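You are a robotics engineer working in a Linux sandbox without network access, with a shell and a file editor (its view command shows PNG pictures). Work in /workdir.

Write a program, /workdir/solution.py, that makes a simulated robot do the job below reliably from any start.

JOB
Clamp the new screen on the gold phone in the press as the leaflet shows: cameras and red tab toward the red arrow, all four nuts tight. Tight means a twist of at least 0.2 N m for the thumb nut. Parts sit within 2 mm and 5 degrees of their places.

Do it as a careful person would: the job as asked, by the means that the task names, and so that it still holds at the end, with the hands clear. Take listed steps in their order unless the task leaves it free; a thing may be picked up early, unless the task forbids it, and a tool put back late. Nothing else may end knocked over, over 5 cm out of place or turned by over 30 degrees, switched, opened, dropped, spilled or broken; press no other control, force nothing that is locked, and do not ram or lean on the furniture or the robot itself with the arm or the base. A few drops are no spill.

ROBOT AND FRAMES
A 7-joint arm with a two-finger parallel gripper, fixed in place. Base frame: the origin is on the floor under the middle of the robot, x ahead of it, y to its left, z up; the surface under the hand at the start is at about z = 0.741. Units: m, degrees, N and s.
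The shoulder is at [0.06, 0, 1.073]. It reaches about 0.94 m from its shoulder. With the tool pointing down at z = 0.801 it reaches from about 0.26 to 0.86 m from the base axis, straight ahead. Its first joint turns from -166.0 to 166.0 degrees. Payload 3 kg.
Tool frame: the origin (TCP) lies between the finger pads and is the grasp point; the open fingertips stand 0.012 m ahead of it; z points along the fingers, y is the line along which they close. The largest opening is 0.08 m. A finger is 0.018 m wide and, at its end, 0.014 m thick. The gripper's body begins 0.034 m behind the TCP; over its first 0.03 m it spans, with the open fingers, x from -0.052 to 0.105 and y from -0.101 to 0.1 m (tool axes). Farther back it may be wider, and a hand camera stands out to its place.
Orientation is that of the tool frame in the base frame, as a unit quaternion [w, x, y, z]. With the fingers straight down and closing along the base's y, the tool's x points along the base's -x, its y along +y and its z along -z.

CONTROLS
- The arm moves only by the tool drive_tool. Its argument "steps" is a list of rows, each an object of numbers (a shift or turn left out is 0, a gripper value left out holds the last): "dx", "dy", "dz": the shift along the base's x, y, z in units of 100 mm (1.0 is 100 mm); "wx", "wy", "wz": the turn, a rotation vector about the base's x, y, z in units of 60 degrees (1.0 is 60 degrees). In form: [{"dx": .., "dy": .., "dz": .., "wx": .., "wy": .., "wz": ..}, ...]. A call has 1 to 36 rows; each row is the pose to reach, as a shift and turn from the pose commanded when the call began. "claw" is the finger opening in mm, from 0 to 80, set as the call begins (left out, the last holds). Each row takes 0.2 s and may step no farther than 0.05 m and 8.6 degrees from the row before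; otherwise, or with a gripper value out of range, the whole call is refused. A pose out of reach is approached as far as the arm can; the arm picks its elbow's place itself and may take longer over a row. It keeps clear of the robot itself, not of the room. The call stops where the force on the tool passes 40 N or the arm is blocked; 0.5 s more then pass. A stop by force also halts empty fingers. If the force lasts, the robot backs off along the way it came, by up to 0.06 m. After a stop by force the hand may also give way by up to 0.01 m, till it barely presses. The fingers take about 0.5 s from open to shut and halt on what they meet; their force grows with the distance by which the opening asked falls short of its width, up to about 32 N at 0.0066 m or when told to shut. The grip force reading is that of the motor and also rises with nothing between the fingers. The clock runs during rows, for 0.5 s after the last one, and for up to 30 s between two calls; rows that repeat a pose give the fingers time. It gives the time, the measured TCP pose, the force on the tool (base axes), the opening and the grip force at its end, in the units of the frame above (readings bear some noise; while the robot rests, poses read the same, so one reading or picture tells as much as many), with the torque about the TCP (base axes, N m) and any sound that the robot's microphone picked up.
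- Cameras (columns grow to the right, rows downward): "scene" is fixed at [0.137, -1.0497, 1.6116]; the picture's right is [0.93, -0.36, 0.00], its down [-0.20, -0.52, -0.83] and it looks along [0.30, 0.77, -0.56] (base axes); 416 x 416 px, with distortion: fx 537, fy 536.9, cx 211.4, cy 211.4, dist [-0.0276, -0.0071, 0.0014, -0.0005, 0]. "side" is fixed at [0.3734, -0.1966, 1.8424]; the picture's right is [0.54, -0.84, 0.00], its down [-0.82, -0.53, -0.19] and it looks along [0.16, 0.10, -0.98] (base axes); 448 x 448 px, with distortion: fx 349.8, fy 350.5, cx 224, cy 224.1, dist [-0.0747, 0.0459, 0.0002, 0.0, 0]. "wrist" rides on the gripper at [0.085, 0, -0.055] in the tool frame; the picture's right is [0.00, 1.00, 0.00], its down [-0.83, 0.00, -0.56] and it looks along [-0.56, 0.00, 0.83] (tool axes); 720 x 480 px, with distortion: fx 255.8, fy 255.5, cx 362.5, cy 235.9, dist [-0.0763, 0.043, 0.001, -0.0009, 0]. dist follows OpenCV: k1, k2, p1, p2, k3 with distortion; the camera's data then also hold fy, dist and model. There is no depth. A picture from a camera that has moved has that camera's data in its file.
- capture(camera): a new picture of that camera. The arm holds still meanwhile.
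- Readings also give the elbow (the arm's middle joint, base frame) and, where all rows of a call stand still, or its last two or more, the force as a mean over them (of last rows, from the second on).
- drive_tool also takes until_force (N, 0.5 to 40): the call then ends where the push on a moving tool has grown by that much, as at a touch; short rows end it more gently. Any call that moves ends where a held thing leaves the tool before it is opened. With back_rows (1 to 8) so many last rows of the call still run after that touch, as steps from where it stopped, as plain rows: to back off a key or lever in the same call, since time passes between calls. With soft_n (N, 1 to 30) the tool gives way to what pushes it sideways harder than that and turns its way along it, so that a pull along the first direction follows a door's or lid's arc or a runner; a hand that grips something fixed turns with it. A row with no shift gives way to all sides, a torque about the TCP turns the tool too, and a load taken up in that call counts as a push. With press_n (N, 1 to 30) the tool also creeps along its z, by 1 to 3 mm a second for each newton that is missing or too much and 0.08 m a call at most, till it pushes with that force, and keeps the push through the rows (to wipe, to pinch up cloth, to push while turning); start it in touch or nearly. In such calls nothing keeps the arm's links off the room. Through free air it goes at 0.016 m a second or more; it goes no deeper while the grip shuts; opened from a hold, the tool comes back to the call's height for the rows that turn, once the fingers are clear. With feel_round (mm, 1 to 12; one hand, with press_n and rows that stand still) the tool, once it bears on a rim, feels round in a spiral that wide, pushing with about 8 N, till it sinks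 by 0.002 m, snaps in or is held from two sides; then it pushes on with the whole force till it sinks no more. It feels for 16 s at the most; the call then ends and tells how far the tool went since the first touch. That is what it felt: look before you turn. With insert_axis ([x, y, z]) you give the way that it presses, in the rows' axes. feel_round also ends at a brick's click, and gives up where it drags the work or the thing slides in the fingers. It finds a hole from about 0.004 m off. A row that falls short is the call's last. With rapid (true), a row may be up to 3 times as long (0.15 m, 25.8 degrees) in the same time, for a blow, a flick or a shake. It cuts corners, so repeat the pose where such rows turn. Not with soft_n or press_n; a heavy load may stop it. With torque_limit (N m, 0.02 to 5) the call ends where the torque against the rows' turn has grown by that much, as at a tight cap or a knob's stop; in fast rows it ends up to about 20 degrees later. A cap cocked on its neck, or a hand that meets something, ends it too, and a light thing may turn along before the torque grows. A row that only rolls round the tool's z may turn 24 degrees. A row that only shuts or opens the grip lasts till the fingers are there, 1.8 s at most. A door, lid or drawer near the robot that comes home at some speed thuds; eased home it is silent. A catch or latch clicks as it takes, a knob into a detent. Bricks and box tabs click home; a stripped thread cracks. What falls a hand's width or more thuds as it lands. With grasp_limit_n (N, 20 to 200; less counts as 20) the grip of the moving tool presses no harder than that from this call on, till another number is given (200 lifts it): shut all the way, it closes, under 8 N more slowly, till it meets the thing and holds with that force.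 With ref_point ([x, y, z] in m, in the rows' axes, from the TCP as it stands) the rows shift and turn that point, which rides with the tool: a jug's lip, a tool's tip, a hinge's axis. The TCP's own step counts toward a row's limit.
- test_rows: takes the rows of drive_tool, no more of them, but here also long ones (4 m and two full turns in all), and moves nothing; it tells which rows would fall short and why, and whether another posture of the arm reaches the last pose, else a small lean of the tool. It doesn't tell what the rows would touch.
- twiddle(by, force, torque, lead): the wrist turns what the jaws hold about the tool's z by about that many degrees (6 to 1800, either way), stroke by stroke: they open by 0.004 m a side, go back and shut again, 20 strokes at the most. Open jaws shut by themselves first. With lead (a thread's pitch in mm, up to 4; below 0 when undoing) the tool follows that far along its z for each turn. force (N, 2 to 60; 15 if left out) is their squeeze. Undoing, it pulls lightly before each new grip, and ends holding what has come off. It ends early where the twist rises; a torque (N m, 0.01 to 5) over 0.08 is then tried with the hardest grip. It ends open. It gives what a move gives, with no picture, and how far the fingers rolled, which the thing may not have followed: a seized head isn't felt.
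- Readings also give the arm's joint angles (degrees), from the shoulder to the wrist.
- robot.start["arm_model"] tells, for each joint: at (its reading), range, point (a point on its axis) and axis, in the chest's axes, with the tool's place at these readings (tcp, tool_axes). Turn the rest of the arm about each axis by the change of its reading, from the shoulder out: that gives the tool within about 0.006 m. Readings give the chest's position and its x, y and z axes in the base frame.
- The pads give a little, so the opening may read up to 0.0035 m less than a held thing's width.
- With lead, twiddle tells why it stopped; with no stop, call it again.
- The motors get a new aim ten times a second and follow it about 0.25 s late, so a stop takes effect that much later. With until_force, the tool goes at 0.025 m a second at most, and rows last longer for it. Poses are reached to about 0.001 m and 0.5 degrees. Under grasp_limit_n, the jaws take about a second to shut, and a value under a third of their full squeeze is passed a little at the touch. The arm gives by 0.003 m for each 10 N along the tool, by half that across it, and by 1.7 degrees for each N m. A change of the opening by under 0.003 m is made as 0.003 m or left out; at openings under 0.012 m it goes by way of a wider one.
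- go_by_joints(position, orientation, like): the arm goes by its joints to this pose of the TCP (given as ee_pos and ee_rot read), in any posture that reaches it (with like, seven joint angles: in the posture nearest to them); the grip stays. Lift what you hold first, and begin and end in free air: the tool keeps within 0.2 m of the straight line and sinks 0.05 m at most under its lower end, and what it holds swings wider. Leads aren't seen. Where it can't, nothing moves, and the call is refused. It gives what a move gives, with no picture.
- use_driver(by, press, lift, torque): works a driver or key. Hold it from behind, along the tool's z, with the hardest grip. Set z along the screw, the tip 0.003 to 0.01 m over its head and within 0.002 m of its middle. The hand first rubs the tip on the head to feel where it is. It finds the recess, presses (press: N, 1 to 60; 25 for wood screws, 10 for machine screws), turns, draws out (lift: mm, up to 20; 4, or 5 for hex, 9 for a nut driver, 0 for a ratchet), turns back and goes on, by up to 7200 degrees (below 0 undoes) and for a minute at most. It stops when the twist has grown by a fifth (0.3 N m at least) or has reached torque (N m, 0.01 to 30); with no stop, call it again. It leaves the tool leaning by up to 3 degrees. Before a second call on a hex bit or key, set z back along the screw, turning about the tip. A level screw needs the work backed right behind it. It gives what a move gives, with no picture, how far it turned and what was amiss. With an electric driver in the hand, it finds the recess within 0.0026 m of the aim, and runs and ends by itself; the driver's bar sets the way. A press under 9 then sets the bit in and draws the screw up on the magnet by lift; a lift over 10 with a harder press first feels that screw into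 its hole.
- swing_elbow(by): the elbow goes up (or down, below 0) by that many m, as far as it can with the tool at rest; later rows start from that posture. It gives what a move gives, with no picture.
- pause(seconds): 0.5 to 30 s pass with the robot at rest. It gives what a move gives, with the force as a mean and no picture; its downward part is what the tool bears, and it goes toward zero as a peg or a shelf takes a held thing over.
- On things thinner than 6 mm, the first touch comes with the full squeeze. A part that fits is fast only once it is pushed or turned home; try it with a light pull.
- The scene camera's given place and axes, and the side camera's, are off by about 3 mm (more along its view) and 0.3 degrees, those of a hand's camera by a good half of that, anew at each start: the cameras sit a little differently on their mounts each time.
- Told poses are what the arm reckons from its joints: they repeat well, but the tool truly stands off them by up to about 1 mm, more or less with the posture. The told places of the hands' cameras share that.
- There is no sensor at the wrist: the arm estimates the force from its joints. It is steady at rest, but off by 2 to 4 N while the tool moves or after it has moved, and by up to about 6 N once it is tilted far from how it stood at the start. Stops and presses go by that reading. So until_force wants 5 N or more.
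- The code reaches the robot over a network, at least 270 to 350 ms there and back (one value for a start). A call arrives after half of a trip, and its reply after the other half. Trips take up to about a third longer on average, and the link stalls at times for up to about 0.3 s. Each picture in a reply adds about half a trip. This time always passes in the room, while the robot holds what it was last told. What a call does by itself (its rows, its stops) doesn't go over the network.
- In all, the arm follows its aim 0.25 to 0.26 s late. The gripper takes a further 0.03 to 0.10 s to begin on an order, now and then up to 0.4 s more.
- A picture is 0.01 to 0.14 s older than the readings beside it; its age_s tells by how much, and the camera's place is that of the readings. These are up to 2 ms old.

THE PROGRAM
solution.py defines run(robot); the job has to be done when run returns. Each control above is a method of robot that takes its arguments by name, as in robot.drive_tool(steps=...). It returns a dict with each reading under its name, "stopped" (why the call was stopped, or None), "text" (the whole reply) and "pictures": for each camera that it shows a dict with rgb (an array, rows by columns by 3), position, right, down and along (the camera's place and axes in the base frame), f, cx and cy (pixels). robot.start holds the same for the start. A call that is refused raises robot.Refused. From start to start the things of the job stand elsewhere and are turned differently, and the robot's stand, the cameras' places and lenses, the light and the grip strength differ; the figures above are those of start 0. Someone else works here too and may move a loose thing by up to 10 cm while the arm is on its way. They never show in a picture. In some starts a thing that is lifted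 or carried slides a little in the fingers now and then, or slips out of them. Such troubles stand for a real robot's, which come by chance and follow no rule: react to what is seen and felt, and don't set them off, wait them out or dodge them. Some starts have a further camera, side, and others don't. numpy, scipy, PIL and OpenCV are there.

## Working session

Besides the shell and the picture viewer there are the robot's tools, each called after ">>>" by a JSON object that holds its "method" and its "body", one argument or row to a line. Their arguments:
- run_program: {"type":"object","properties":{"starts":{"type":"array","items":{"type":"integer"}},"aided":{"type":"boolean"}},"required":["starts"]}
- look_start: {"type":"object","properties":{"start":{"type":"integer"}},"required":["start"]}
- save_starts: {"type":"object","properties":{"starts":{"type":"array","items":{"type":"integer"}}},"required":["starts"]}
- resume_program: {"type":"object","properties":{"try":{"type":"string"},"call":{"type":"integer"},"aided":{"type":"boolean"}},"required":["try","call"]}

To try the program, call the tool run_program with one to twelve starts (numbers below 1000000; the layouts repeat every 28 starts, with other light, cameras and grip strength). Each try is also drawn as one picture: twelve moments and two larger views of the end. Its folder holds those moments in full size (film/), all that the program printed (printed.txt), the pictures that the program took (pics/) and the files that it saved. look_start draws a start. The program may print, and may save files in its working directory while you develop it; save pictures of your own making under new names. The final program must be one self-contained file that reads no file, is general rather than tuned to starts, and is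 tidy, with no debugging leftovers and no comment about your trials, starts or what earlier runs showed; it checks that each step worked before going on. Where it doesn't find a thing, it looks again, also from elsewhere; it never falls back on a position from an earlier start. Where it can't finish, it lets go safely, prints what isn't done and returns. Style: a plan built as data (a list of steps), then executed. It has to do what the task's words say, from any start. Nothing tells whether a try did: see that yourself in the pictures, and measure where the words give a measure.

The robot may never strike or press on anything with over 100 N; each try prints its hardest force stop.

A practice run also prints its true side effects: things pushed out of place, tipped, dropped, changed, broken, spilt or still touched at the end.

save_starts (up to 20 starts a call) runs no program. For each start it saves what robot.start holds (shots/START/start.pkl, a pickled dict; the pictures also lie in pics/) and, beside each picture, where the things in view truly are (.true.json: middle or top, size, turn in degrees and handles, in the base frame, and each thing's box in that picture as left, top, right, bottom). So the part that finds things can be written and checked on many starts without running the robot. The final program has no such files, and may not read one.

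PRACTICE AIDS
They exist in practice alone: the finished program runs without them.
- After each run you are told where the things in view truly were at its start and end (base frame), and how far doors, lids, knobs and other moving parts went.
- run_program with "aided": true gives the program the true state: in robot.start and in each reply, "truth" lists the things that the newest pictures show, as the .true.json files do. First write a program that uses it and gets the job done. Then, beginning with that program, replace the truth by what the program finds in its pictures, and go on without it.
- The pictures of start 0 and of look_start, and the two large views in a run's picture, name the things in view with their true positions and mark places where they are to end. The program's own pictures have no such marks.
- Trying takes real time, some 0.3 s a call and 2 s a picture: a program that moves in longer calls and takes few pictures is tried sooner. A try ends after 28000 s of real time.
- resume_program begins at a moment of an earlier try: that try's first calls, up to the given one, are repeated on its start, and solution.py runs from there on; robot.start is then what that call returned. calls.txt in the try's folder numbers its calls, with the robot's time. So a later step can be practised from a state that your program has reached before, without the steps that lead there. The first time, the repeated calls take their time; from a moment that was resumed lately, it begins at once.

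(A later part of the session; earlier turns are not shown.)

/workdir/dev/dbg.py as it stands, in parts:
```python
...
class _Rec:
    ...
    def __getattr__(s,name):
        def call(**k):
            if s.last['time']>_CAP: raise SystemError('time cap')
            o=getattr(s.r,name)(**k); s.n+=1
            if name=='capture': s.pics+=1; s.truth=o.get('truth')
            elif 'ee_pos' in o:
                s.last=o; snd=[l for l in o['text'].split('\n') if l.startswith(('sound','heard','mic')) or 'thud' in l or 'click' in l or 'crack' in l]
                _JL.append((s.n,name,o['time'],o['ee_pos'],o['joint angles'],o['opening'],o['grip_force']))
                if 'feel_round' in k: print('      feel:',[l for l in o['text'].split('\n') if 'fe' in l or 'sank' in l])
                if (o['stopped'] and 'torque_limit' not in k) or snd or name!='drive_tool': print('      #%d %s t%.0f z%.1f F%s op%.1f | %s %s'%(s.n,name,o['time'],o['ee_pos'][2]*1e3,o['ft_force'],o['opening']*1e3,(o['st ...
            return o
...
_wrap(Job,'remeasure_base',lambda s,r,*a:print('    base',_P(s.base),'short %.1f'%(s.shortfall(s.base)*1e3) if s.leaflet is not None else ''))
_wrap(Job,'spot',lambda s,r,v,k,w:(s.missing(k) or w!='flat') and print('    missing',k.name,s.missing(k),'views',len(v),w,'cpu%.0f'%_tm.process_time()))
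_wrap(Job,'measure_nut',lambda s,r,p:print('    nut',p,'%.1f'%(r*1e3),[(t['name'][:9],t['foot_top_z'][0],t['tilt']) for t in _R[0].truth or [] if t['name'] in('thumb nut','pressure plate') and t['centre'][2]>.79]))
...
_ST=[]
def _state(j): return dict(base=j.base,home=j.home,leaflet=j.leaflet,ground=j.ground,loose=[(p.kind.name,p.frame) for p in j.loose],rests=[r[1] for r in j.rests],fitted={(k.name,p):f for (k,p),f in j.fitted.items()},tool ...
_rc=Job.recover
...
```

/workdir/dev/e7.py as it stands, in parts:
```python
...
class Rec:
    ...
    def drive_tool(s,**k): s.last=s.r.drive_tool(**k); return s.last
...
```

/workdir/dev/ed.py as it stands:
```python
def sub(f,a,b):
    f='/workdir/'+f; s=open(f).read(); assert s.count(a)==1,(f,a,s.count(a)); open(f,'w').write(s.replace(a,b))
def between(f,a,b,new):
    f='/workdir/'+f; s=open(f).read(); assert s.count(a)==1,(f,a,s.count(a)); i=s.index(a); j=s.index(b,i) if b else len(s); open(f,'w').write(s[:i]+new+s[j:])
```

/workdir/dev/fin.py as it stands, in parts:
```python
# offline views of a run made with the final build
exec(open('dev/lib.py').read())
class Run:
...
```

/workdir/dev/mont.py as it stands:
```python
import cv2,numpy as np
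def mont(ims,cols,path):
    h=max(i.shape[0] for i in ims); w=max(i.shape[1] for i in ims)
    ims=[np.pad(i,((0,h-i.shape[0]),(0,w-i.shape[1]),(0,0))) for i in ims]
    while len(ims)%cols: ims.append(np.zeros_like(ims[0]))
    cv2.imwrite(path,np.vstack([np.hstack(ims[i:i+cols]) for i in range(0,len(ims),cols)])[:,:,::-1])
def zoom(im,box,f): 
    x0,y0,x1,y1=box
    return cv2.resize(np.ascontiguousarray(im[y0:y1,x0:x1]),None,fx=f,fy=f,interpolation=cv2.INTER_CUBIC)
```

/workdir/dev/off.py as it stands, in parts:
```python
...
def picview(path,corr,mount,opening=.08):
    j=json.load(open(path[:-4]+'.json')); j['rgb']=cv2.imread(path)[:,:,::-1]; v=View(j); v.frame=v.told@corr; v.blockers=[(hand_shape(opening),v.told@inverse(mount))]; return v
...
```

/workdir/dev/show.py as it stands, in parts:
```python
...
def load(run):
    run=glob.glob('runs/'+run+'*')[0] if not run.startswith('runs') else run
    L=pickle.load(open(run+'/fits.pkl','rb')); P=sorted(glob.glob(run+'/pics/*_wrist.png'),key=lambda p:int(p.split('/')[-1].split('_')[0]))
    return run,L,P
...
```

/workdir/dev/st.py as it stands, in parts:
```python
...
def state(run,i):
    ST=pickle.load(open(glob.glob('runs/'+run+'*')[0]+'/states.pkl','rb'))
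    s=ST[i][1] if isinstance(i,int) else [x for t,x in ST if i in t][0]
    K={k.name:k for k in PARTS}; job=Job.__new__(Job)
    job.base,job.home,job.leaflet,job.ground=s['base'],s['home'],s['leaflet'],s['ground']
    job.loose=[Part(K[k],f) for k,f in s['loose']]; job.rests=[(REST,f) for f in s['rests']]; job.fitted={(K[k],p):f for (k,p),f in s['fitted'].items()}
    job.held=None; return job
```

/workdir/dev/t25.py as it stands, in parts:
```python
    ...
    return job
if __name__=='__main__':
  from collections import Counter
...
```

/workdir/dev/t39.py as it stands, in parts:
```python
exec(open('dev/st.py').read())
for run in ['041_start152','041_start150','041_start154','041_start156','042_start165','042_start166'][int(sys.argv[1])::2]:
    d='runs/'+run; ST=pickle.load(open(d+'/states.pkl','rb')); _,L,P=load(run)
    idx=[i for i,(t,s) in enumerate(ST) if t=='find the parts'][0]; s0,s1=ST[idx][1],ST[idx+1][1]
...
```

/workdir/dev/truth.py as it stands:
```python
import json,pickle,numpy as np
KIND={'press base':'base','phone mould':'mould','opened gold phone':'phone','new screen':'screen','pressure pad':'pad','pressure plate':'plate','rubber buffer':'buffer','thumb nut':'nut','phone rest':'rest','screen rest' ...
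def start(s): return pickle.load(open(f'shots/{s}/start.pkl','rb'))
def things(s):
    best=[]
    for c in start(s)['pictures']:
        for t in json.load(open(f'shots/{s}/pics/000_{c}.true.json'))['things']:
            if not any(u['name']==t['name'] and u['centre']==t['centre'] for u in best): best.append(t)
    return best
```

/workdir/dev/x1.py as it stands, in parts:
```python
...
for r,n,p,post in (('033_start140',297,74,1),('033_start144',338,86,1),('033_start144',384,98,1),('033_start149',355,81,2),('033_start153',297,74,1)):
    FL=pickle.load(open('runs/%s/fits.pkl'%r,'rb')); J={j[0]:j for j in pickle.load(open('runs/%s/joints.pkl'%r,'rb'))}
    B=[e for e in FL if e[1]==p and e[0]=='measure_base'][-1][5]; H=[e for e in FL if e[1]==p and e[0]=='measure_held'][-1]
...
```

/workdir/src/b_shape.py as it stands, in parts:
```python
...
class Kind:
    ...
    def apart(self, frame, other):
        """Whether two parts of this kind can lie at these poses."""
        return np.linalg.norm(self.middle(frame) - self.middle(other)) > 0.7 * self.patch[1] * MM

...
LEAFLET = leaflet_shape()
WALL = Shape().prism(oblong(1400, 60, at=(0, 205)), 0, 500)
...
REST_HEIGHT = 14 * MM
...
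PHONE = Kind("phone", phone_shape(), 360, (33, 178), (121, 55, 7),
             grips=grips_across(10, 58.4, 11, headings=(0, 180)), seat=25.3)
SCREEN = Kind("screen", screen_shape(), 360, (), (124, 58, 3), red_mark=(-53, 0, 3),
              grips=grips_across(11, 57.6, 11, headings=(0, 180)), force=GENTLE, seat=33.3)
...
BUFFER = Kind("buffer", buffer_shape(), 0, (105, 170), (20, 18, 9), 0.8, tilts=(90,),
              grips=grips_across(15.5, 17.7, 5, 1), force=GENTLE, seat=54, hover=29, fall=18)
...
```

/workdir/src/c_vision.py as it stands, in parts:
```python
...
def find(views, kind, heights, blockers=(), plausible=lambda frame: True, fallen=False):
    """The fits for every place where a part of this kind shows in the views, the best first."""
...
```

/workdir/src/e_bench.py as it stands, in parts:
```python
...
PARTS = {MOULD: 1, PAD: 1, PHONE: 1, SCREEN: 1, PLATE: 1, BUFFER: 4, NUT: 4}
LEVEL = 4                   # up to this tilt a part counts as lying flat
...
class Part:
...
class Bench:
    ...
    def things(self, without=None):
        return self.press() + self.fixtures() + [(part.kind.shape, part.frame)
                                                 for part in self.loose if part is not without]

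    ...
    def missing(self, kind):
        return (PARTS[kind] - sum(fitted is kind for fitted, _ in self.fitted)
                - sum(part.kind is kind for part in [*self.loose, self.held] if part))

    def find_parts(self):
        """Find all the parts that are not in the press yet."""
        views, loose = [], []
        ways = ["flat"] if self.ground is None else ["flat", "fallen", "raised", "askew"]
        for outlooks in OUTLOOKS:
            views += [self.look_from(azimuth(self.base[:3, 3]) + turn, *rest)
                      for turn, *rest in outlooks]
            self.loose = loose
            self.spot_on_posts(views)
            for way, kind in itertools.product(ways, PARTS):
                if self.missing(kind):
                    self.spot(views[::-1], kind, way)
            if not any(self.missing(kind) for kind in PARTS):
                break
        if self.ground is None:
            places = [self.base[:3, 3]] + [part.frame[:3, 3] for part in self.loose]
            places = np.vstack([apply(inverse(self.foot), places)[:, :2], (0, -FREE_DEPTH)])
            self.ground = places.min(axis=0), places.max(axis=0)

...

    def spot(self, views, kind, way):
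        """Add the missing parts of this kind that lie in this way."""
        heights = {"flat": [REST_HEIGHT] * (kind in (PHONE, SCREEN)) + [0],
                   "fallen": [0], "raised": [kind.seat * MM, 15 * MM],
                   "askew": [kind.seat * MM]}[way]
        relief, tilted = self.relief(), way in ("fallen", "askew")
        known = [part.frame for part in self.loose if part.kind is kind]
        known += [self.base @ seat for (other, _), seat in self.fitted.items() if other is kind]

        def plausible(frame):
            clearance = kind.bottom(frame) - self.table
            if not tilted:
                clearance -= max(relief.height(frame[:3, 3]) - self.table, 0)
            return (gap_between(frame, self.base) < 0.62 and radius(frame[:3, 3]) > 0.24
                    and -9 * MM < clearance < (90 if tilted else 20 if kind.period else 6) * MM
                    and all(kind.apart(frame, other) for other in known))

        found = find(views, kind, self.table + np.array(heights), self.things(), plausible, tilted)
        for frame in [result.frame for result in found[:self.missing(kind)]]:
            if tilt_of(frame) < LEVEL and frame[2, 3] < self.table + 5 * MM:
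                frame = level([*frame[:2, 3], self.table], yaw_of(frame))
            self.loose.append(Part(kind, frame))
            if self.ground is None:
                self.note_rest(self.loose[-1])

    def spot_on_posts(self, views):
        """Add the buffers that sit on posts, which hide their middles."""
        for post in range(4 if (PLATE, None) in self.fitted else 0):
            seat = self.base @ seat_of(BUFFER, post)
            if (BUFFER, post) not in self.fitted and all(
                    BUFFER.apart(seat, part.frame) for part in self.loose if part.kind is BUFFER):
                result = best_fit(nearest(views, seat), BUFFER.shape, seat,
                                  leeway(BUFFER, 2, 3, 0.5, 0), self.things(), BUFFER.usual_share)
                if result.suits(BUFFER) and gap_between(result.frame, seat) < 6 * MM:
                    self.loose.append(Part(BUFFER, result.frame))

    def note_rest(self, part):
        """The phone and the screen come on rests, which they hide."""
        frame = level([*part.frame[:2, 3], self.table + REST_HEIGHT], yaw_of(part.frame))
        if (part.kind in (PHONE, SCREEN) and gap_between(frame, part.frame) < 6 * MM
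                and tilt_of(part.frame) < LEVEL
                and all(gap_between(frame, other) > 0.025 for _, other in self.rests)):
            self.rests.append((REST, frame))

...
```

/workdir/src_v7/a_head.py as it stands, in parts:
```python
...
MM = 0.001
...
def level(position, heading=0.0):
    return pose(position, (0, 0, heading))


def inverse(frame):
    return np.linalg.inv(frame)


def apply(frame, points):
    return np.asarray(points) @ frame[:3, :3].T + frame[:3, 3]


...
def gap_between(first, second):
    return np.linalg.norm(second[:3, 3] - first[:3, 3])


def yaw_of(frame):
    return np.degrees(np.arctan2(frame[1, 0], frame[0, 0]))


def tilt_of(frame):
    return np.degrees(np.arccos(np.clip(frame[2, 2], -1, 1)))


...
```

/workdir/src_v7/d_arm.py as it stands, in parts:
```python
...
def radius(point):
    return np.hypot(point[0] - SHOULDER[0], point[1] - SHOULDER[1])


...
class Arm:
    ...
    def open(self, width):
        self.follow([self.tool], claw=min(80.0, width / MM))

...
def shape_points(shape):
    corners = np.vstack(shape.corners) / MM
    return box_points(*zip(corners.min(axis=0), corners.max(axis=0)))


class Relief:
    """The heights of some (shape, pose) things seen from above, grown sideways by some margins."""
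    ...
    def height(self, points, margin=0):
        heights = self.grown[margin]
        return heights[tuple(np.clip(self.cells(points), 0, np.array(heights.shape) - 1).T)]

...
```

View /workdir/view/a.png

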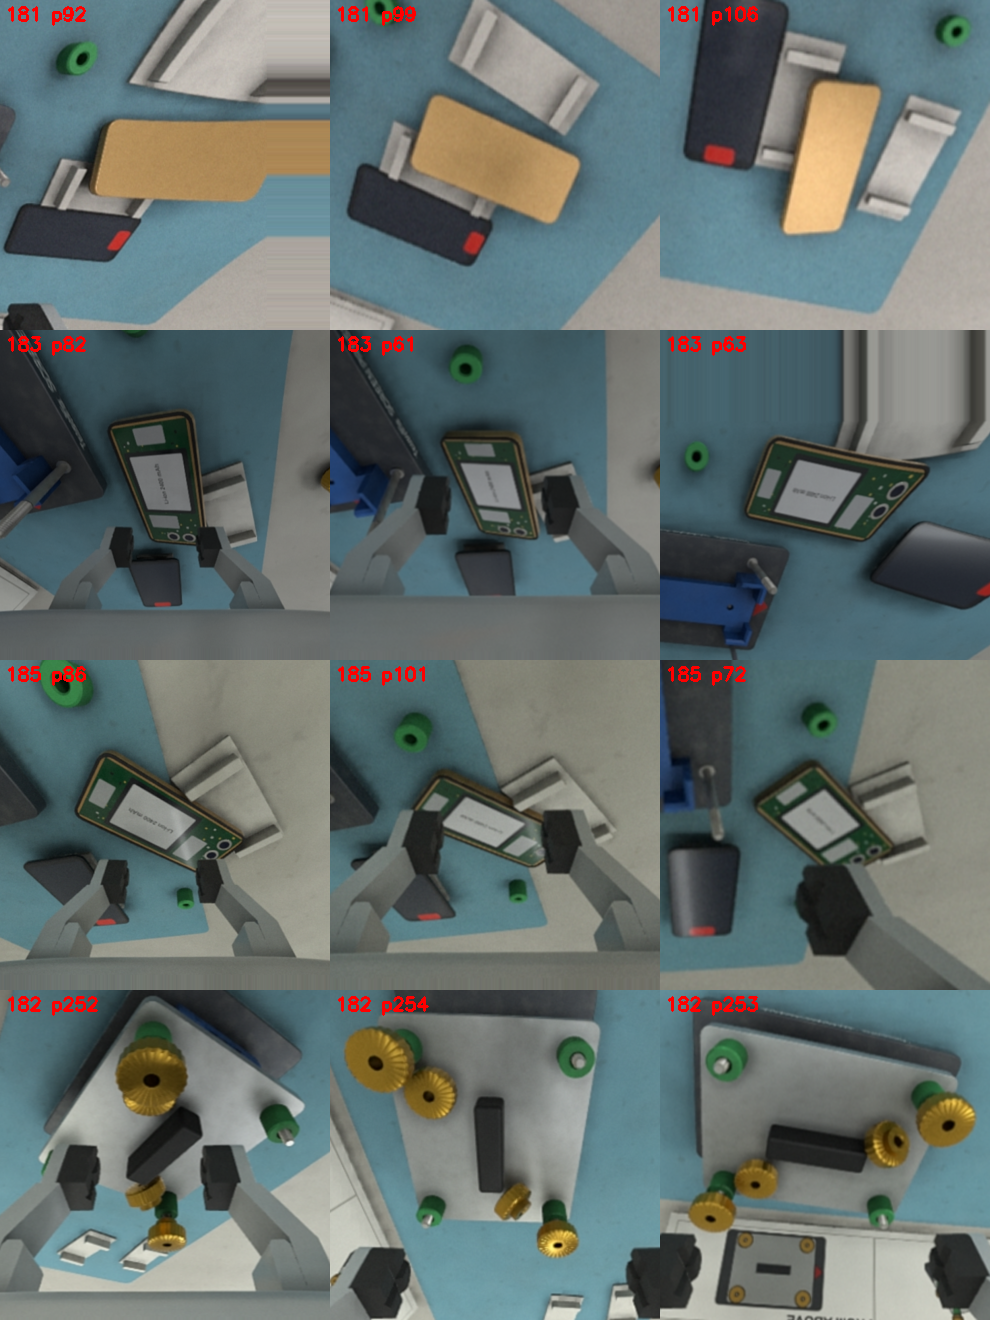

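```bash
cd /workdir; awk '/start nut 0/{p=1} p' runs/047_start182/debug.txt | grep -v "measure_base\|swing\|measure_held" | cut -c1-190 | head -70
```

```text
== #623 t1372 cpu1904 start nut 0
      #628 p181 measure 0.92 n155 d[-0.1, -1.3, 1.2] r[-0.6, 0.8, -0.0]
    seen [251.1, 600.9, 741.0] y72.8 t0.0 []
    took nut cost 0.8 grip [0.0, 0.0, 15.5] tilt 0 twist 0 r 0.630 op 26.4
Dropped nut row 12 of 12 at [55.0, 45.0, 112.0]
Trouble with the step 'start nut 0': injected.
    base [499.0, 581.4, 741.0] y-49.3 t0.0 short -0.3
    missing nut 1 views 6 flat cpu1915
    missing nut 1 views 6 fallen cpu1916
    missing nut 1 views 6 raised cpu1921
    missing nut 1 views 6 askew cpu2083
    missing nut 1 views 12 flat cpu2085
    missing nut 1 views 12 fallen cpu2093
    missing nut 1 views 12 raised cpu2109
    missing nut 1 views 12 askew cpu2347
    missing nut 1 views 17 flat cpu2348
    missing nut 1 views 17 fallen cpu2368
    missing nut 1 views 17 raised cpu2395
    missing nut 1 views 17 askew cpu2678
    parts []
== #679 t1540 cpu2678 start nut 0
      #685 p202 measure 0.92 n157 d[-0.8, 0.7, 1.2] r[1.2, 0.5, -0.0]
    seen [485.3, 386.6, 741.0] y143.0 t0.0 []
    took nut cost 0.8 grip [0.0, 0.0, 15.5] tilt 0 twist -4 r 0.575 op 26.0
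      #699 drive_tool t1605 z831.4 F[2.1, 0.6, 0.5] op25.3 | stopped in row 6: the force on the tool changed by as much as was asked; th 
      offset 0.6 over -0.5 turn 0.2
      offset 0.6 over -0.5 turn 0.2
      #702 drive_tool t1616 z831.2 F[1.5, 0.4, 0.4] op25.3 | stopped in row 4: the force on the tool changed by as much as was asked; th 
    tug True
== #704 t1619 cpu2681 start nut 1
      #710 p206 measure 0.94 n158 d[-2.0, 0.9, -0.7] r[0.2, 1.3, 0.0]
    seen [397.5, 371.4, 740.3] y118.1 t0.0 []
    took nut cost 0.8 grip [0.0, 0.0, 15.5] tilt 0 twist -5 r 0.501 op 26.4
      #724 drive_tool t1656 z832.7 F[1.2, -1.9, 2.0] op26.2 | stopped in row 5: the force on the tool changed by as much as was asked; th 
      offset 0.4 over 0.7 turn 0.2
      offset 0.4 over 0.7 turn 0.2
      #727 drive_tool t1668 z832.6 F[4.9, -2.1, -0.2] op26.2 | stopped in row 6: the force on the tool changed by as much as was asked; th 
    tug True
== #729 t1670 cpu2684 start nut 2
      #735 p210 measure 0.72 n128 d[-0.3, 2.1, 1.8] r[-0.9, -2.8, -0.0]
    seen [367.2, 510.6, 741.0] y59.6 t0.0 []
    took nut cost 0.8 grip [0.0, 0.0, 15.5] tilt 0 twist -44 r 0.595 op 25.5
Dropped nut row 12 of 19 at [-51.0, -15.0, 125.0]
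Trouble with the step 'start nut 2': injected.
    base [499.1, 581.0, 741.0] y-49.4 t0.0 short -0.5
    missing nut 2 views 6 flat cpu2690
    missing nut 2 views 6 fallen cpu2690
    missing nut 2 views 6 raised cpu2691
    missing nut 2 views 6 askew cpu2749
    missing nut 2 views 12 flat cpu2750
    missing nut 2 views 12 fallen cpu2759
    missing nut 2 views 12 raised cpu2763
    missing nut 2 views 12 askew cpu2872
    missing nut 2 views 17 flat cpu2874
    missing nut 2 views 17 fallen cpu2898
    missing nut 2 views 17 raised cpu2902
    missing nut 2 views 17 askew cpu3028
    parts []
== #786 t1834 cpu3028 start nut 2
Trouble with the step 'start nut 2': the nut is nowhere to be seen.
    base [499.0, 581.4, 741.0] y-49.4 t0.0 short -0.2
    missing nut 2 views 6 flat cpu3029
    missing nut 2 views 6 fallen cpu3032
    missing nut 2 views 6 raised cpu3032
    missing nut 2 views 6 askew cpu3092
    missing nut 2 views 12 flat cpu3094
    missing nut 2 views 12 fallen cpu3131
    missing nut 2 views 12 raised cpu3133
    missing nut 1 views 12 askew cpu3269
    missing nut 1 views 17 flat cpu3271
```

```bash
cd /workdir && cat > dev/t40.py <<'E'
exec(open('dev/lib.py').read())
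import re
seen=set()
for d in sorted(glob.glob('runs/0[234]*_start*/debug.txt')):
    r=d[:-10]
    try: ST=pickle.load(open(r+'/states.pkl','rb')); JL={j[0]:j for j in pickle.load(open(r+'/joints.pkl','rb'))}
    except Exception: continue
    L=open(d).read().split('\n'); kind=None
    for i,l in enumerate(L):
        if l.startswith('    took'): kind=l.split()[1]
        m=re.match(r'\s+#(\d+) drive_tool.*stopped in row (\d+): the held',l)
        if m and int(m[1]) in JL:
            n=int(m[1]); j=JL[n]; base=[s for t,s in ST if s['n']<=n][-1]['base']
            g=max(k for k in JL if k<n and JL[k][5]<JL[k-1][5]-.004) if any(k<n and k-1 in JL and JL[k][5]<JL[k-1][5]-.004 for k in JL) else None
            print(r[5:],kind,(apply(inverse(base),j[3])*1e3).round().astype(int).tolist(),'way %.0f'%(1e3*np.linalg.norm(np.subtract(j[3],JL[g][3])[:2])) if g else '')
E
sed -i 's/g=max(k for k in JL if k<n and JL/g=max(k for k in JL if k<n and k-1 in JL and JL/' dev/t40.py; python3 dev/t40.py | sort -k2,2 | awk '{$1=substr($1,10); printf "%s | ", $0}'
```

```text
101 buffer [-211, 42, 111] way 0 | 106 buffer [244, 17, 39] way 1 | 126 buffer [66, -175, 66] way 136 | 126 buffer [148, -219, 110] way 85 | 150 buffer [-191, 32, 51] way 0 | 171 buffer [140, -168, 40] way 0 | 173 buffer [1, 109, 110] way 106 | 116 mould [228, 167, 47] way 0 | 183 mould [117, -230, 38] way 0 | 104 nut [188, -152, 51] way 89 | 84 nut [-33, -130, 111] way 52 | 84 nut [336, 41, 100] way 0 | 115 nut [134, -76, 112] way 1 | 115 nut [215, -187, 112] way 85 | 116 nut [56, -44, 109] way 318 | 136 nut [-78, -146, 38] way 202 | 139 nut [268, -108, 112] way 161 | 139 nut [41, -159, 96] way 1 | 141 nut [-1, -109, 92] way 0 | 142 nut [337, -117, 105] way 1 | 150 nut [113, -146, 112] way 52 | 152 nut [288, -240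, 39] way 1 | 155 nut [162, -103, 40] way 0 | 157 nut [-116, 130, 40] way 1 | 162 nut [-54, -139, 109] way 1 | 164 nut [-2, 142, 40] way 1 | 171 nut [127, -58, 120] way 241 | 173 nut [-28, 112, 94] way 1 | 173 nut [38, 174, 85] way 54 | 156 plate [-24, -221, 88] way 1 | 
```

```bash
cd /workdir && python3 - <<'E'
exec(open('dev/ed.py').read())
s=open('src/e_bench.py').read()
a=s.index('    def spot(self'); b=s.index('    def spot_on_posts')
s=s[:a]+'''    def spot(self, views, kind, tilted):
        """Add the missing parts of this kind that lie flat, or else those that lie anyhow."""
        heights = {0, REST_HEIGHT} if kind in (PHONE, SCREEN) else {0}
        if self.ground is not None:
            heights |= {REST_HEIGHT, kind.seat * MM, min(kind.seat, BUFFER.seat) * MM}
        relief, outline = self.relief(), shape_points(kind.shape)
        known = [part.frame for part in self.loose if part.kind is kind]
        known += [self.base @ seat for (other, _), seat in self.fitted.items() if other is kind]

        def plausible(frame):
            bottom = kind.bottom(frame)
            lowest = max(self.table, 0 if tilted else relief.height(frame[:3, 3])) - 9 * MM
            highest = max(self.table, relief.height(apply(frame, outline)).max())
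            return (gap_between(frame, self.base) < 0.62 and radius(frame[:3, 3]) > 0.24
                    and lowest < bottom < highest + (20 if kind.period else 7) * MM
                    and all(kind.apart(frame, other) for other in known))

        found = find(views, kind, self.table + np.sort([*heights]), self.things(), plausible, tilted)
        for frame in [result.frame for result in found[:self.missing(kind)]]:
            if tilt_of(frame) < LEVEL and frame[2, 3] < self.table + 5 * MM:
                frame = level([*frame[:2, 3], self.table], yaw_of(frame))
            self.loose.append(Part(kind, frame))
            if self.ground is None:
                self.note_rest(self.loose[-1])

'''+s[b:]
open('src/e_bench.py','w').write(s)
sub('src/e_bench.py','''        ways = ["flat"] if self.ground is None else ["flat", "fallen", "raised", "askew"]
''','''        ways = [False] if self.ground is None else [False, True]
''')
sub('src/e_bench.py','''            for way, kind in itertools.product(ways, PARTS):
                if self.missing(kind):
                    self.spot(views[::-1], kind, way)
''','''            for tilted, kind in itertools.product(ways, PARTS):
                if self.missing(kind):
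                    self.spot(views[::-1], kind, tilted)
''')
E
sed -i "s/(s.missing(k) or w!='flat')/(s.missing(k) or w)/" dev/dbg.py
cat > dev/srch.py <<'E'
# replay the searches that followed each trouble:  srch.py shard runs...
exec(open('dev/st.py').read())
def P_(F): return '%s t%.0f'%((F[:3,3]*1000).round().astype(int).tolist(),tilt_of(F))
def searches(run):
    ST=pickle.load(open(glob.glob('runs/'+run+'*')[0]+'/states.pkl','rb'))
    return [i for i in range(len(ST)-1) if ST[i][0]=='trouble' and ST[i+1][1]['pics']-ST[i][1]['pics']>=8]
def replay(run,i,rounds=3):
    ST=pickle.load(open(glob.glob('runs/'+run+'*')[0]+'/states.pkl','rb')); _,L,P=load(run); s0,s1=ST[i][1],ST[i+1][1]
    n=s1['pics']-s0['pics']-2; n=17 if n>=17 else 12 if n>=12 else 6
    V=[picview(P[k],s1['correction'],s1['mount']) for k in range(s1['pics']-n+1,s1['pics']+1)]
    job=state(run,i+1); old=job.loose; it=iter(V)
    def look(*a): return next(it)
    job.look_from=look; t0=time.time()
    try: job.find_parts()
    except StopIteration: pass
    used=n-len(list(it)); same=lambda p,q:p.kind is q.kind and gap_between(p.frame,q.frame)<.006
    print(run,i,ST[i+1][0][:14],'views %d->%d'%(n,used),'%.0fs'%(time.time()-t0),'new',[(p.kind.name,P_(p.frame)) for p in job.loose if not any(same(p,q) for q in old)],'gone',[(p.kind.name,P_(p.frame)) for p in old if not any(same(p,q) for q in job.loose)],'missing',[k.name for k in PARTS if job.missing(k)],flush=True)
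    return job,V
if __name__=='__main__':
    todo=[(r,i) for r in sys.argv[2:] for i in searches(r)]
    for r,i in todo[int(sys.argv[1])::2]: replay(r,i)
E
timeout 570 python3 dev/srch.py 0 047_start182 > /tmp/a0 2>&1 & timeout 570 python3 dev/srch.py 1 047_start182 > /tmp/a1 2>&1; wait; cat /tmp/a0 /tmp/a1 | sort -k2,2n
```

```text
047_start182 7 set the mould  views 17->17 293s new [('nut', '[656, 672, 798] t5')] gone [] missing ['buffer']
047_start182 10 lay the phone  views 6->6 51s new [] gone [] missing []
047_start182 12 lay the phone  views 6->6 40s new [] gone [] missing []
047_start182 15 lay the screen views 6->6 33s new [] gone [] missing []
047_start182 18 lay the pad on views 6->6 14s new [] gone [] missing []
047_start182 24 put a buffer o views 6->6 6s new [] gone [] missing []
047_start182 32 start nut 0 views 17->6 4s new [('nut', '[545, 576, 796] t0')] gone [] missing []
047_start182 38 start nut 2 views 17->6 47s new [('nut', '[544, 576, 796] t0'), ('nut', '[454, 599, 817] t125')] gone [('nut', '[462, 596, 819] t151')] missing []
047_start182 42 start nut 2 views 17->6 56s new [('nut', '[545, 576, 796] t0'), ('nut', '[454, 599, 816] t125')] gone [] missing []
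```

```bash
cd /workdir && python3 - <<'E'
exec(open('dev/ed.py').read())
sub('src/e_bench.py','''        relief, outline = self.relief(), shape_points(kind.shape)
''','''        relief = Relief([thing for thing in self.things() if thing[0] not in (LEAFLET, WALL)], 0, ())
        outline = shape_points(kind.shape)
''')
E
awk 'length>100' src/*.py
R="$(cd runs; ls -d 033_* 041_* 042_* 045_* 046_* 047_start18[35])"; (python3 dev/srch.py 0 $R > /tmp/a0 2>&1 & python3 dev/srch.py 1 $R > /tmp/a1 2>&1; wait) ; cat /tmp/a0 /tmp/a1 | sort | grep -v "new \[\] gone \[\] missing \[\]" | cut -c1-260; cat /tmp/a0 /tmp/a1 | wc -l
```

```text
        relief = Relief([thing for thing in self.things() if thing[0] not in (LEAFLET, WALL)], 0, ())
        found = find(views, kind, self.table + np.sort([*heights]), self.things(), plausible, tilted)
Still running in the background as job /tmp/bash_jobs.1000/36d548721dca (pid 11040).
```

```bash
cat /tmp/bash_jobs.1000/36d548721dca/stdout | tail -n +3; cat /tmp/a0 /tmp/a1 | awk '{for(i=1;i<=NF;i++) if($i ~ /^[0-9]+s$/) printf "%s ",$i}'
```

```text
047_start183 9 set the mould  views 6->6 92s new [('buffer', '[259, 623, 758] t90')] gone [('buffer', '[509, 460, 752] t90')] missing []
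047_start185 10 lay the phone  views 6->6 200s new [] gone [('nut', '[324, -481, 740] t0')] missing ['nut']
047_start185 14 lay the phone  views 12->12 191s new [('buffer', '[544, -182, 752] t87')] gone [('buffer', '[543, -167, 752] t84')] missing []
047_start185 16 lay the phone  views 12->12 229s new [('screen', '[642, -247, 757] t1'), ('buffer', '[539, -177, 746] t91')] gone [('screen', '[647, -247, 753] t1'), ('buffer', '[359, -532, 740] t0')] missing []
047_start185 7 set the mould  views 6->6 105s new [('nut', '[449, -526, 740] t0')] gone [('nut', '[454, -527, 745] t35'), ('nut', '[321, -480, 740] t0')] missing ['nut']
46
3s 25s 17s 4s 3s 2s 14s 1s 8s 30s 2s 1s 25s 25s 3s 5s 2s 31s 92s 52s 51s 200s 191s 3s 7s 4s 1s 5s 5s 38s 3s 6s 30s 5s 16s 25s 23s 2s 7s 1s 29s 44s 43s 105s 153s 229s 
```

```bash
cd /workdir && cat > dev/t41.py <<'E'
exec(open('dev/srch.py').read().split("if __name__")[0])
_find=find
def find(views,kind,h,b,p,tilted):
    t=time.time(); r=_find(views,kind,h,b,p,tilted)
    if tilted or not kind.period: print('   ',kind.name,tilted,'%.0fs'%(time.time()-t),[(P_(x.frame),round(float(x.share),2),int(x.count)) for x in r],flush=True)
    return r
for run,i in [('047_start183',9),('047_start185',7),('047_start185',10),('047_start185',14)][int(sys.argv[1])::2]: job,V=replay(run,i)
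pickle.dump([(v.image,v.frame) for v in V],open('/tmp/v%s.pkl'%sys.argv[1],'wb'))
E
timeout 570 python3 dev/t41.py 0 > /tmp/a0 2>&1 & timeout 570 python3 dev/t41.py 1 > /tmp/a1 2>&1; wait; cat /tmp/a0 /tmp/a1 | cut -c1-250
```

```text
    buffer False 6s [('[397, 419, 741] t0', 0.92, 407), ('[549, 158, 739] t0', 0.88, 167), ('[428, 493, 741] t0', 0.73, 277)]
    nut False 5s [('[240, 495, 738] t1', 0.76, 268), ('[548, 394, 741] t0', 0.7, 225), ('[605, 504, 741] t0', 0.62, 195), ('[757, 265, 740] t1', 0.58, 195)]
    buffer True 58s [('[259, 623, 758] t90', 0.61, 23), ('[514, 445, 751] t90', 0.59, 92)]
047_start183 9 set the mould  views 6->6 96s new [('buffer', '[259, 623, 758] t90')] gone [('buffer', '[509, 460, 752] t90')] missing []
    buffer False 19s [('[263, -431, 739] t0', 0.74, 139), ('[604, -150, 743] t0', 0.59, 173), ('[475, -305, 741] t0', 0.58, 194)]
    nut False 7s [('[364, -400, 740] t0', 0.54, 137), ('[257, -506, 740] t0', 0.53, 139), ('[449, -526, 741] t0', 0.5, 174)]
    buffer True 78s [('[359, -532, 741] t4', 0.54, 213)]
    nut True 64s []
047_start185 10 lay the phone  views 6->6 214s new [] gone [('nut', '[324, -481, 740] t0')] missing ['nut']
    buffer False 9s [('[263, -431, 739] t0', 0.68, 128), ('[603, -151, 743] t0', 0.64, 189), ('[476, -305, 741] t0', 0.63, 222), ('[359, -532, 740] t0', 0.53, 209)]
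    nut False 7s [('[364, -399, 741] t0', 0.59, 157), ('[257, -506, 739] t0', 0.52, 135), ('[449, -526, 741] t0', 0.48, 170)]
    nut True 47s []
047_start185 7 set the mould  views 6->6 104s new [('nut', '[449, -526, 740] t0')] gone [('nut', '[454, -527, 745] t35'), ('nut', '[321, -480, 740] t0')] missing ['nut']
    buffer False 14s [('[263, -431, 738] t0', 0.76, 143), ('[475, -305, 741] t0', 0.66, 228), ('[604, -150, 743] t0', 0.56, 164)]
    nut False 9s [('[364, -400, 741] t0', 0.57, 151), ('[257, -506, 739] t0', 0.55, 143), ('[448, -526, 741] t0', 0.5, 173)]
    buffer True 73s [('[544, -182, 752] t87', 0.54, 78)]
    nut True 48s []
    nut False 27s [('[325, -480, 740] t0', 0.58, 212)]
047_start185 14 lay the phone  views 12->12 198s new [('buffer', '[544, -182, 752] t87')] gone [('buffer', '[543, -167, 752] t84')] missing []
```

```bash
cd /workdir && wc -l src/*.py && awk 'length>100 {print FILENAME": "FNR": "length}' src/*.py && cat mk.sh && ls && ls runs 2>/dev/null | tail -5
```

```text
   84 src/a_head.py
  235 src/b_shape.py
  373 src/c_vision.py
  222 src/d_arm.py
  303 src/e_bench.py
  278 src/f_job.py
  305 src/g_job.py
   38 src/z_plan.py
 1838 total
src/e_bench.py: 248: 101
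src/e_bench.py: 261: 101
#!/bin/sh
cat src/*.py "$@" > solution.py && python3 -c "import ast;ast.parse(open('solution.py').read())"
dev
mk.sh
pics
runs
shots
solution.py
src
src_v1
src_v2
src_v3
src_v4
src_v5
src_v6
src_v7
start0
view
046_start173
047_start181
047_start182
047_start183
047_start185
```

```bash
cd /workdir && cat src/a_head.py src/b_shape.py
```

```text
"""Clamp a new screen on the gold phone in the press, in the leaflet's order.

Lengths are in metres and angles in degrees. A pose is a 4 x 4 matrix. The frame of a part has
its origin in the middle of its underside, x along its length and z up. On the press base, the
phone and the screen, -x is the end with the arrow, the cameras and the red tab.
"""
import copy
import itertools
from contextlib import suppress
from dataclasses import dataclass
from typing import NamedTuple

import cv2
import numpy as np
from scipy import ndimage
from scipy.spatial import ConvexHull
from scipy.spatial.transform import Rotation

MM = 0.001
UP = np.array([0.0, 0.0, 1.0])


class Trouble(Exception):
    """A step did not work out."""


# ---------------------------------------------------------------------------------------------
# Poses
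# ---------------------------------------------------------------------------------------------

def pose(position=(0, 0, 0), turn=(0, 0, 0)):
    """The pose with this position and rotation vector."""
    result = np.eye(4)
    result[:3, :3] = Rotation.from_rotvec(turn, degrees=True).as_matrix()
    result[:3, 3] = position
    return result


def level(position, heading=0.0):
    return pose(position, (0, 0, heading))


def inverse(frame):
    return np.linalg.inv(frame)


def apply(frame, points):
    return np.asarray(points) @ frame[:3, :3].T + frame[:3, 3]


def shifted(frame, shift):
    return pose(shift) @ frame


def turn_between(first, second):
    """The rotation vector, in the outer frame's axes, that turns the first pose into the second."""
    return Rotation.from_matrix(second[:3, :3] @ first[:3, :3].T).as_rotvec(degrees=True)


def gap_between(first, second):
    return np.linalg.norm(second[:3, 3] - first[:3, 3])


def yaw_of(frame):
    return np.degrees(np.arctan2(frame[1, 0], frame[0, 0]))


def tilt_of(frame):
    return np.degrees(np.arccos(np.clip(frame[2, 2], -1, 1)))


def levelled(frame, height=0.0):
    """The pose made upright about the point at this height on its axis."""
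    return level(apply(frame, height * UP) - height * UP, yaw_of(frame))


def wrap(angle, period=360.0):
    return (angle + period / 2) % period - period / 2


def unit(vectors):
    return vectors / np.linalg.norm(vectors, axis=-1, keepdims=True)


# ---------------------------------------------------------------------------------------------
# Shapes of the parts
# ---------------------------------------------------------------------------------------------

# Mixes of red, green and blue that are higher inside a contour than outside it.
ANY = (0.0, 0.0, 0.0)
DARK = (-0.58, -0.58, -0.58)
LIGHT = (0.58, 0.58, 0.58)
BLUE = (-0.3, -0.7, 1.0)
YELLOW = (0.9, 0.0, -0.9)
GREEN = (-0.4, 1.0, -0.6)
RED = (1.0, -0.7, -0.3)


def oblong(length, width, radius=0.0, at=(0, 0)):
    """The corners of a rounded rectangle, counter-clockwise, in millimetres."""
    corners = []
    for quarter, sign in enumerate(((1, 1), (-1, 1), (-1, -1), (1, -1))):
        centre = np.multiply(sign, (length / 2 - radius, width / 2 - radius)) + at
        for angle in (quarter + np.linspace(0, 1, 6 if radius else 1)) * np.pi / 2:
            corners.append(centre + radius * np.array([np.cos(angle), np.sin(angle)]))
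    return np.array(corners)


def circle(diameter, at=(0, 0), sides=24):
    angles = np.arange(sides) * 2 * np.pi / sides
    return np.c_[np.cos(angles), np.sin(angles)] * diameter / 2 + at


class Shape:
    """Convex solids, with the edges along which a picture of them is measured."""

    def __init__(self, spacing=2.3):
        self.solids, self.corners, self.edges, self.spacing = [], [], [], spacing

    def solid(self, corners):
        corners = np.asarray(corners) * MM
        self.corners.append(corners)
        self.solids.append(np.unique(ConvexHull(corners).equations.round(8), axis=0))
        return self

    def line(self, start, end, colour, is_mark):
        length = np.linalg.norm(end - start)
        count = max(1, round(length / self.spacing))
        for share in (np.arange(count) + 0.5) / count:
            point = (start + share * (end - start)) * MM
            self.edges.append(np.r_[point, (end - start) / length, colour, is_mark])

    def contour(self, outline, height, colour, is_mark=True):
        """A level contour, counter-clockwise as it is seen.

        A mark counts wherever it shows, any other contour only as silhouette.
        """
        ring = np.c_[outline, np.full(len(outline), height)]
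        for start, end in zip(ring, np.roll(ring, -1, axis=0)):
            self.line(start, end, colour, is_mark)
        return self

    def prism(self, outline, bottom, top, colour=None):
        """An upright solid. With a colour, its silhouette is measured too."""
        self.solid([(x, y, z) for x, y in outline for z in (bottom, top)])
        if colour is not None:
            self.contour(outline, top, colour, False).contour(outline, bottom, colour, False)
            for corner in outline:
                self.line(np.r_[corner, bottom], np.r_[corner, top], colour, False)
        return self

    def depth(self, frame, origin, rays):
        """How far along each ray the shape at this pose is met; infinite where it is not."""
        origin, rays = apply(inverse(frame), origin), rays @ frame[:3, :3]
        nearest = np.full(len(rays), np.inf)
        for planes in self.solids:
            rate = rays @ planes[:, :3].T + 1e-12
            reach = -(planes[:, :3] @ origin + planes[:, 3]) / rate
            enter = np.where(rate < 0, reach, 0).max(axis=1)
            leave = np.where(rate > 0, reach, np.inf).min(axis=1)
            nearest = np.where(enter < leave, np.minimum(nearest, enter), nearest)
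        return nearest


def hand_shape(opening):
    """The fingers and the gripper's body in the tool frame, drawn a little large."""
    shape, half = Shape(), opening / MM / 2
    for side in (-1, 1):
        shape.solid([(x, side * (half + y), z) for x in (-11, 11)
                     for y, z in ((-1.5, 13), (15, 13), (-1.5, -10), (21, -10))])
        shape.solid([(x, side * (half + y), z) for x in (-13, 13)
                     for y, z in ((-1, -8), (19, -6), (-1, -36), (30, -36))])
    return shape.prism(oblong(44, 210), -100, -33)


FIRM, GENTLE = 200, 20          # limits of the grip force
SIGNS = np.array([(1, 1), (-1, -1), (-1, 1), (1, -1)])
POSTS = SIGNS * (56, 45)


def base_shape():
    shape = Shape().prism(oblong(180, 124, 7.5), 0, 15)
    shape.contour(oblong(180, 124, 7.5), 15, ANY, is_mark=False)
    shape.contour([(-87.5, 0), (-74, -13.6), (-74, 13.6)], 15, RED)
    for post in POSTS:
        shape.prism(circle(6, post, 12), 15, 76.5).contour(circle(10.6, post, 12), 17.7, LIGHT)
    return shape


def covered_base_shape():
    """What shows of the base under the plate, and of the posts over it."""
    shape = Shape().prism(oblong(180, 124, 7.5), 0, 15)
    shape.contour(oblong(180, 124, 7.5), 15, ANY, is_mark=False)
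    for post in POSTS:
        shape.prism(circle(5.6, post, 12), 56, 76.3, ANY)
    return shape


def mould_shape():
    shape = Shape().prism(oblong(135.2, 44), 1, 10.3, BLUE)
    for sign in SIGNS:
        shape.prism(oblong(23.2, 18.8, at=sign * (56, 25.1)), 1, 10.3, BLUE)
        shape.prism(oblong(23.2, 4.8, at=sign * (56, 32.1)), 1, 26.2, BLUE)
        shape.prism(oblong(4.8, 18.8, at=sign * (65.2, 25.1)), 1, 26.2, BLUE)
    for x in (-44, 44):
        shape.contour(circle(6.4, (x, 0), 16), 10.3, DARK)
    return shape


def phone_shape():
    shape = Shape().prism(oblong(124.2, 58.4, 7.7), 0, 7.5)
    shape.contour(oblong(124.2, 58.4, 7.7), 7.5, ANY, is_mark=False)
    for length, width, at in ((51.4, 38.3, (11.1, 0)), (16.4, 26.3, (-29.7, 7)),
                              (11.9, 20.3, (50.5, 0))):
        shape.contour(oblong(length, width, at=at), 7.5, LIGHT)
    for y in (2.4, -12.7):
        shape.contour(circle(8.5, (-49.4, y), 12), 7.5, DARK)
    return shape


def screen_shape():
    shape = Shape().prism(oblong(123.9, 57.6, 7.8), 0, 3)
    shape.contour(oblong(123.9, 57.6, 7.8), 3, ANY, is_mark=False)
    return shape.contour(oblong(14, 23.3, 3, (-53, 0)), 3, RED)


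def pad_shape():
    return Shape().prism(oblong(123.4, 57.4, 8), 1.2, 9.4, YELLOW)


def plate_shape():
    shape = Shape().prism(oblong(144, 116, 6), 0, 8).prism(oblong(60, 15.5, 2.5), 8, 26)
    shape.contour(oblong(144, 116, 6), 8, ANY, is_mark=False)
    for post in POSTS:
        shape.contour(circle(6.9, post, 16), 8, DARK)
    return shape


def buffer_shape():
    shape, hole = Shape(1).prism(circle(17.7), 1.3, 15.5, GREEN), circle(6.5, sides=16)
    return shape.contour(hole, 15.5, DARK).contour(hole[::-1], 1.3, DARK)


def nut_shape():
    shape = Shape(1.5).prism(circle(26.9), 5.9, 14.4, YELLOW).prism(circle(16), 0, 6, YELLOW)
    return shape.contour(circle(6), 15.1, DARK).contour(circle(6.3)[::-1], 0, DARK)


def leaflet_shape():
    """The sheet, with the origin in the middle of its lower edge and z out of its face."""
    outline = oblong(420, 297, at=(0, 150))
    return Shape().prism(outline, -10, 0).contour(outline, 0, LIGHT)


@dataclass(frozen=True, eq=False)
class Kind:
    """What a part looks like and how it is handled. The lengths are in millimetres."""
    name: str
    shape: Shape
    period: int                 # the turn after which it is the same again; 0 for a round part
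    hues: tuple                 # of the patch by which it is spotted; empty for a dark patch
    patch: tuple                # that patch's length, width and height over the underside
    usual_share: float = 0.9    # of its edge points that agree with a right fit
    red_mark: tuple = ()
    tilts: tuple = ()           # at which a round part can come to rest after a fall
    grips: tuple = ()           # (x, y, z, heading, width)
    force: int = FIRM
    seat: float = 0             # the height of its underside in the press
    hover: float = 20           # how far over the seat it is lined up
    fall: float = 5             # from how far over the seat it is guided home when let go

    @property
    def turns(self):
        return [level((0, 0, 0), turn) for turn in range(0, 360, self.period or 15)]

    def middle(self, frame):
        return apply(frame, self.patch[2] * MM * UP)

    def apart(self, frame, other):
        """Whether two parts of this kind can lie at these poses."""
        return np.linalg.norm(self.middle(frame) - self.middle(other)) > 0.7 * self.patch[1] * MM

    def bottom(self, frame):
        return apply(frame, np.vstack(self.shape.corners))[:, 2].min()


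def grips_across(height, width, step, count=2, headings=(0,)):
    """The grip in the middle of a part, and so many steps to either side of it."""
    return tuple((step * x, 0, height, heading, width)
                 for x in sorted(range(-count, count + 1), key=abs) for heading in headings)


# On the end wall of one of the mould's corner brackets, or across its outer wall.
BRACKET_GRIPS = tuple((x * sign_x, y * sign_y, z, 90, width) for sign_x, sign_y in SIGNS
                      for x, y, z, width in ((65.2, 17.5, 26, 4.8), (56, 38, 23, 23.2)))

COVERED_BASE = covered_base_shape()
LEAFLET = leaflet_shape()
WALL = Shape().prism(oblong(1400, 60, at=(0, 205)), 0, 500)
TAB_HUES, TAB = (-15, 14), (23, 14, 3)
REST_HEIGHT = 14 * MM
REST = Shape().prism(oblong(104, 46), -REST_HEIGHT / MM, 0)
BASE = Kind("press base", base_shape(), 360, (), (180, 124, 15), red_mark=(-79, 0, 15))
MOULD = Kind("mould", mould_shape(), 180, (207, 240), (135, 69, 15), 0.8,
             grips=grips_across(13.5, 44, 12) + BRACKET_GRIPS, seat=15)
PHONE = Kind("phone", phone_shape(), 360, (33, 178), (121, 55, 7),
             grips=grips_across(10, 58.4, 11, headings=(0, 180)), seat=25.3)
SCREEN = Kind("screen", screen_shape(), 360, (), (124, 58, 3), red_mark=(-53, 0, 3),
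              grips=grips_across(11, 57.6, 11, headings=(0, 180)), force=GENTLE, seat=33.3)
PAD = Kind("pad", pad_shape(), 180, (18, 36), (123, 57, 8), 0.8,
           grips=grips_across(14, 57.4, 11), force=GENTLE, seat=36)
PLATE = Kind("plate", plate_shape(), 180, (), (60, 18, 20), 0.85,
             grips=grips_across(22, 15.5, 10) + ((0, 0, 22, 90, 60),), seat=46, hover=37, fall=24)
BUFFER = Kind("buffer", buffer_shape(), 0, (105, 170), (20, 18, 9), 0.8, tilts=(90,),
              grips=grips_across(15.5, 17.7, 5, 1), force=GENTLE, seat=54, hover=29, fall=18)
NUT = Kind("nut", nut_shape(), 0, (35, 65), (28, 21, 10), 0.75, tilts=(47, 90, 180),
           grips=grips_across(15.5, 26.9, 5, 1), force=GENTLE, seat=75.5, hover=8, fall=1.2)
```

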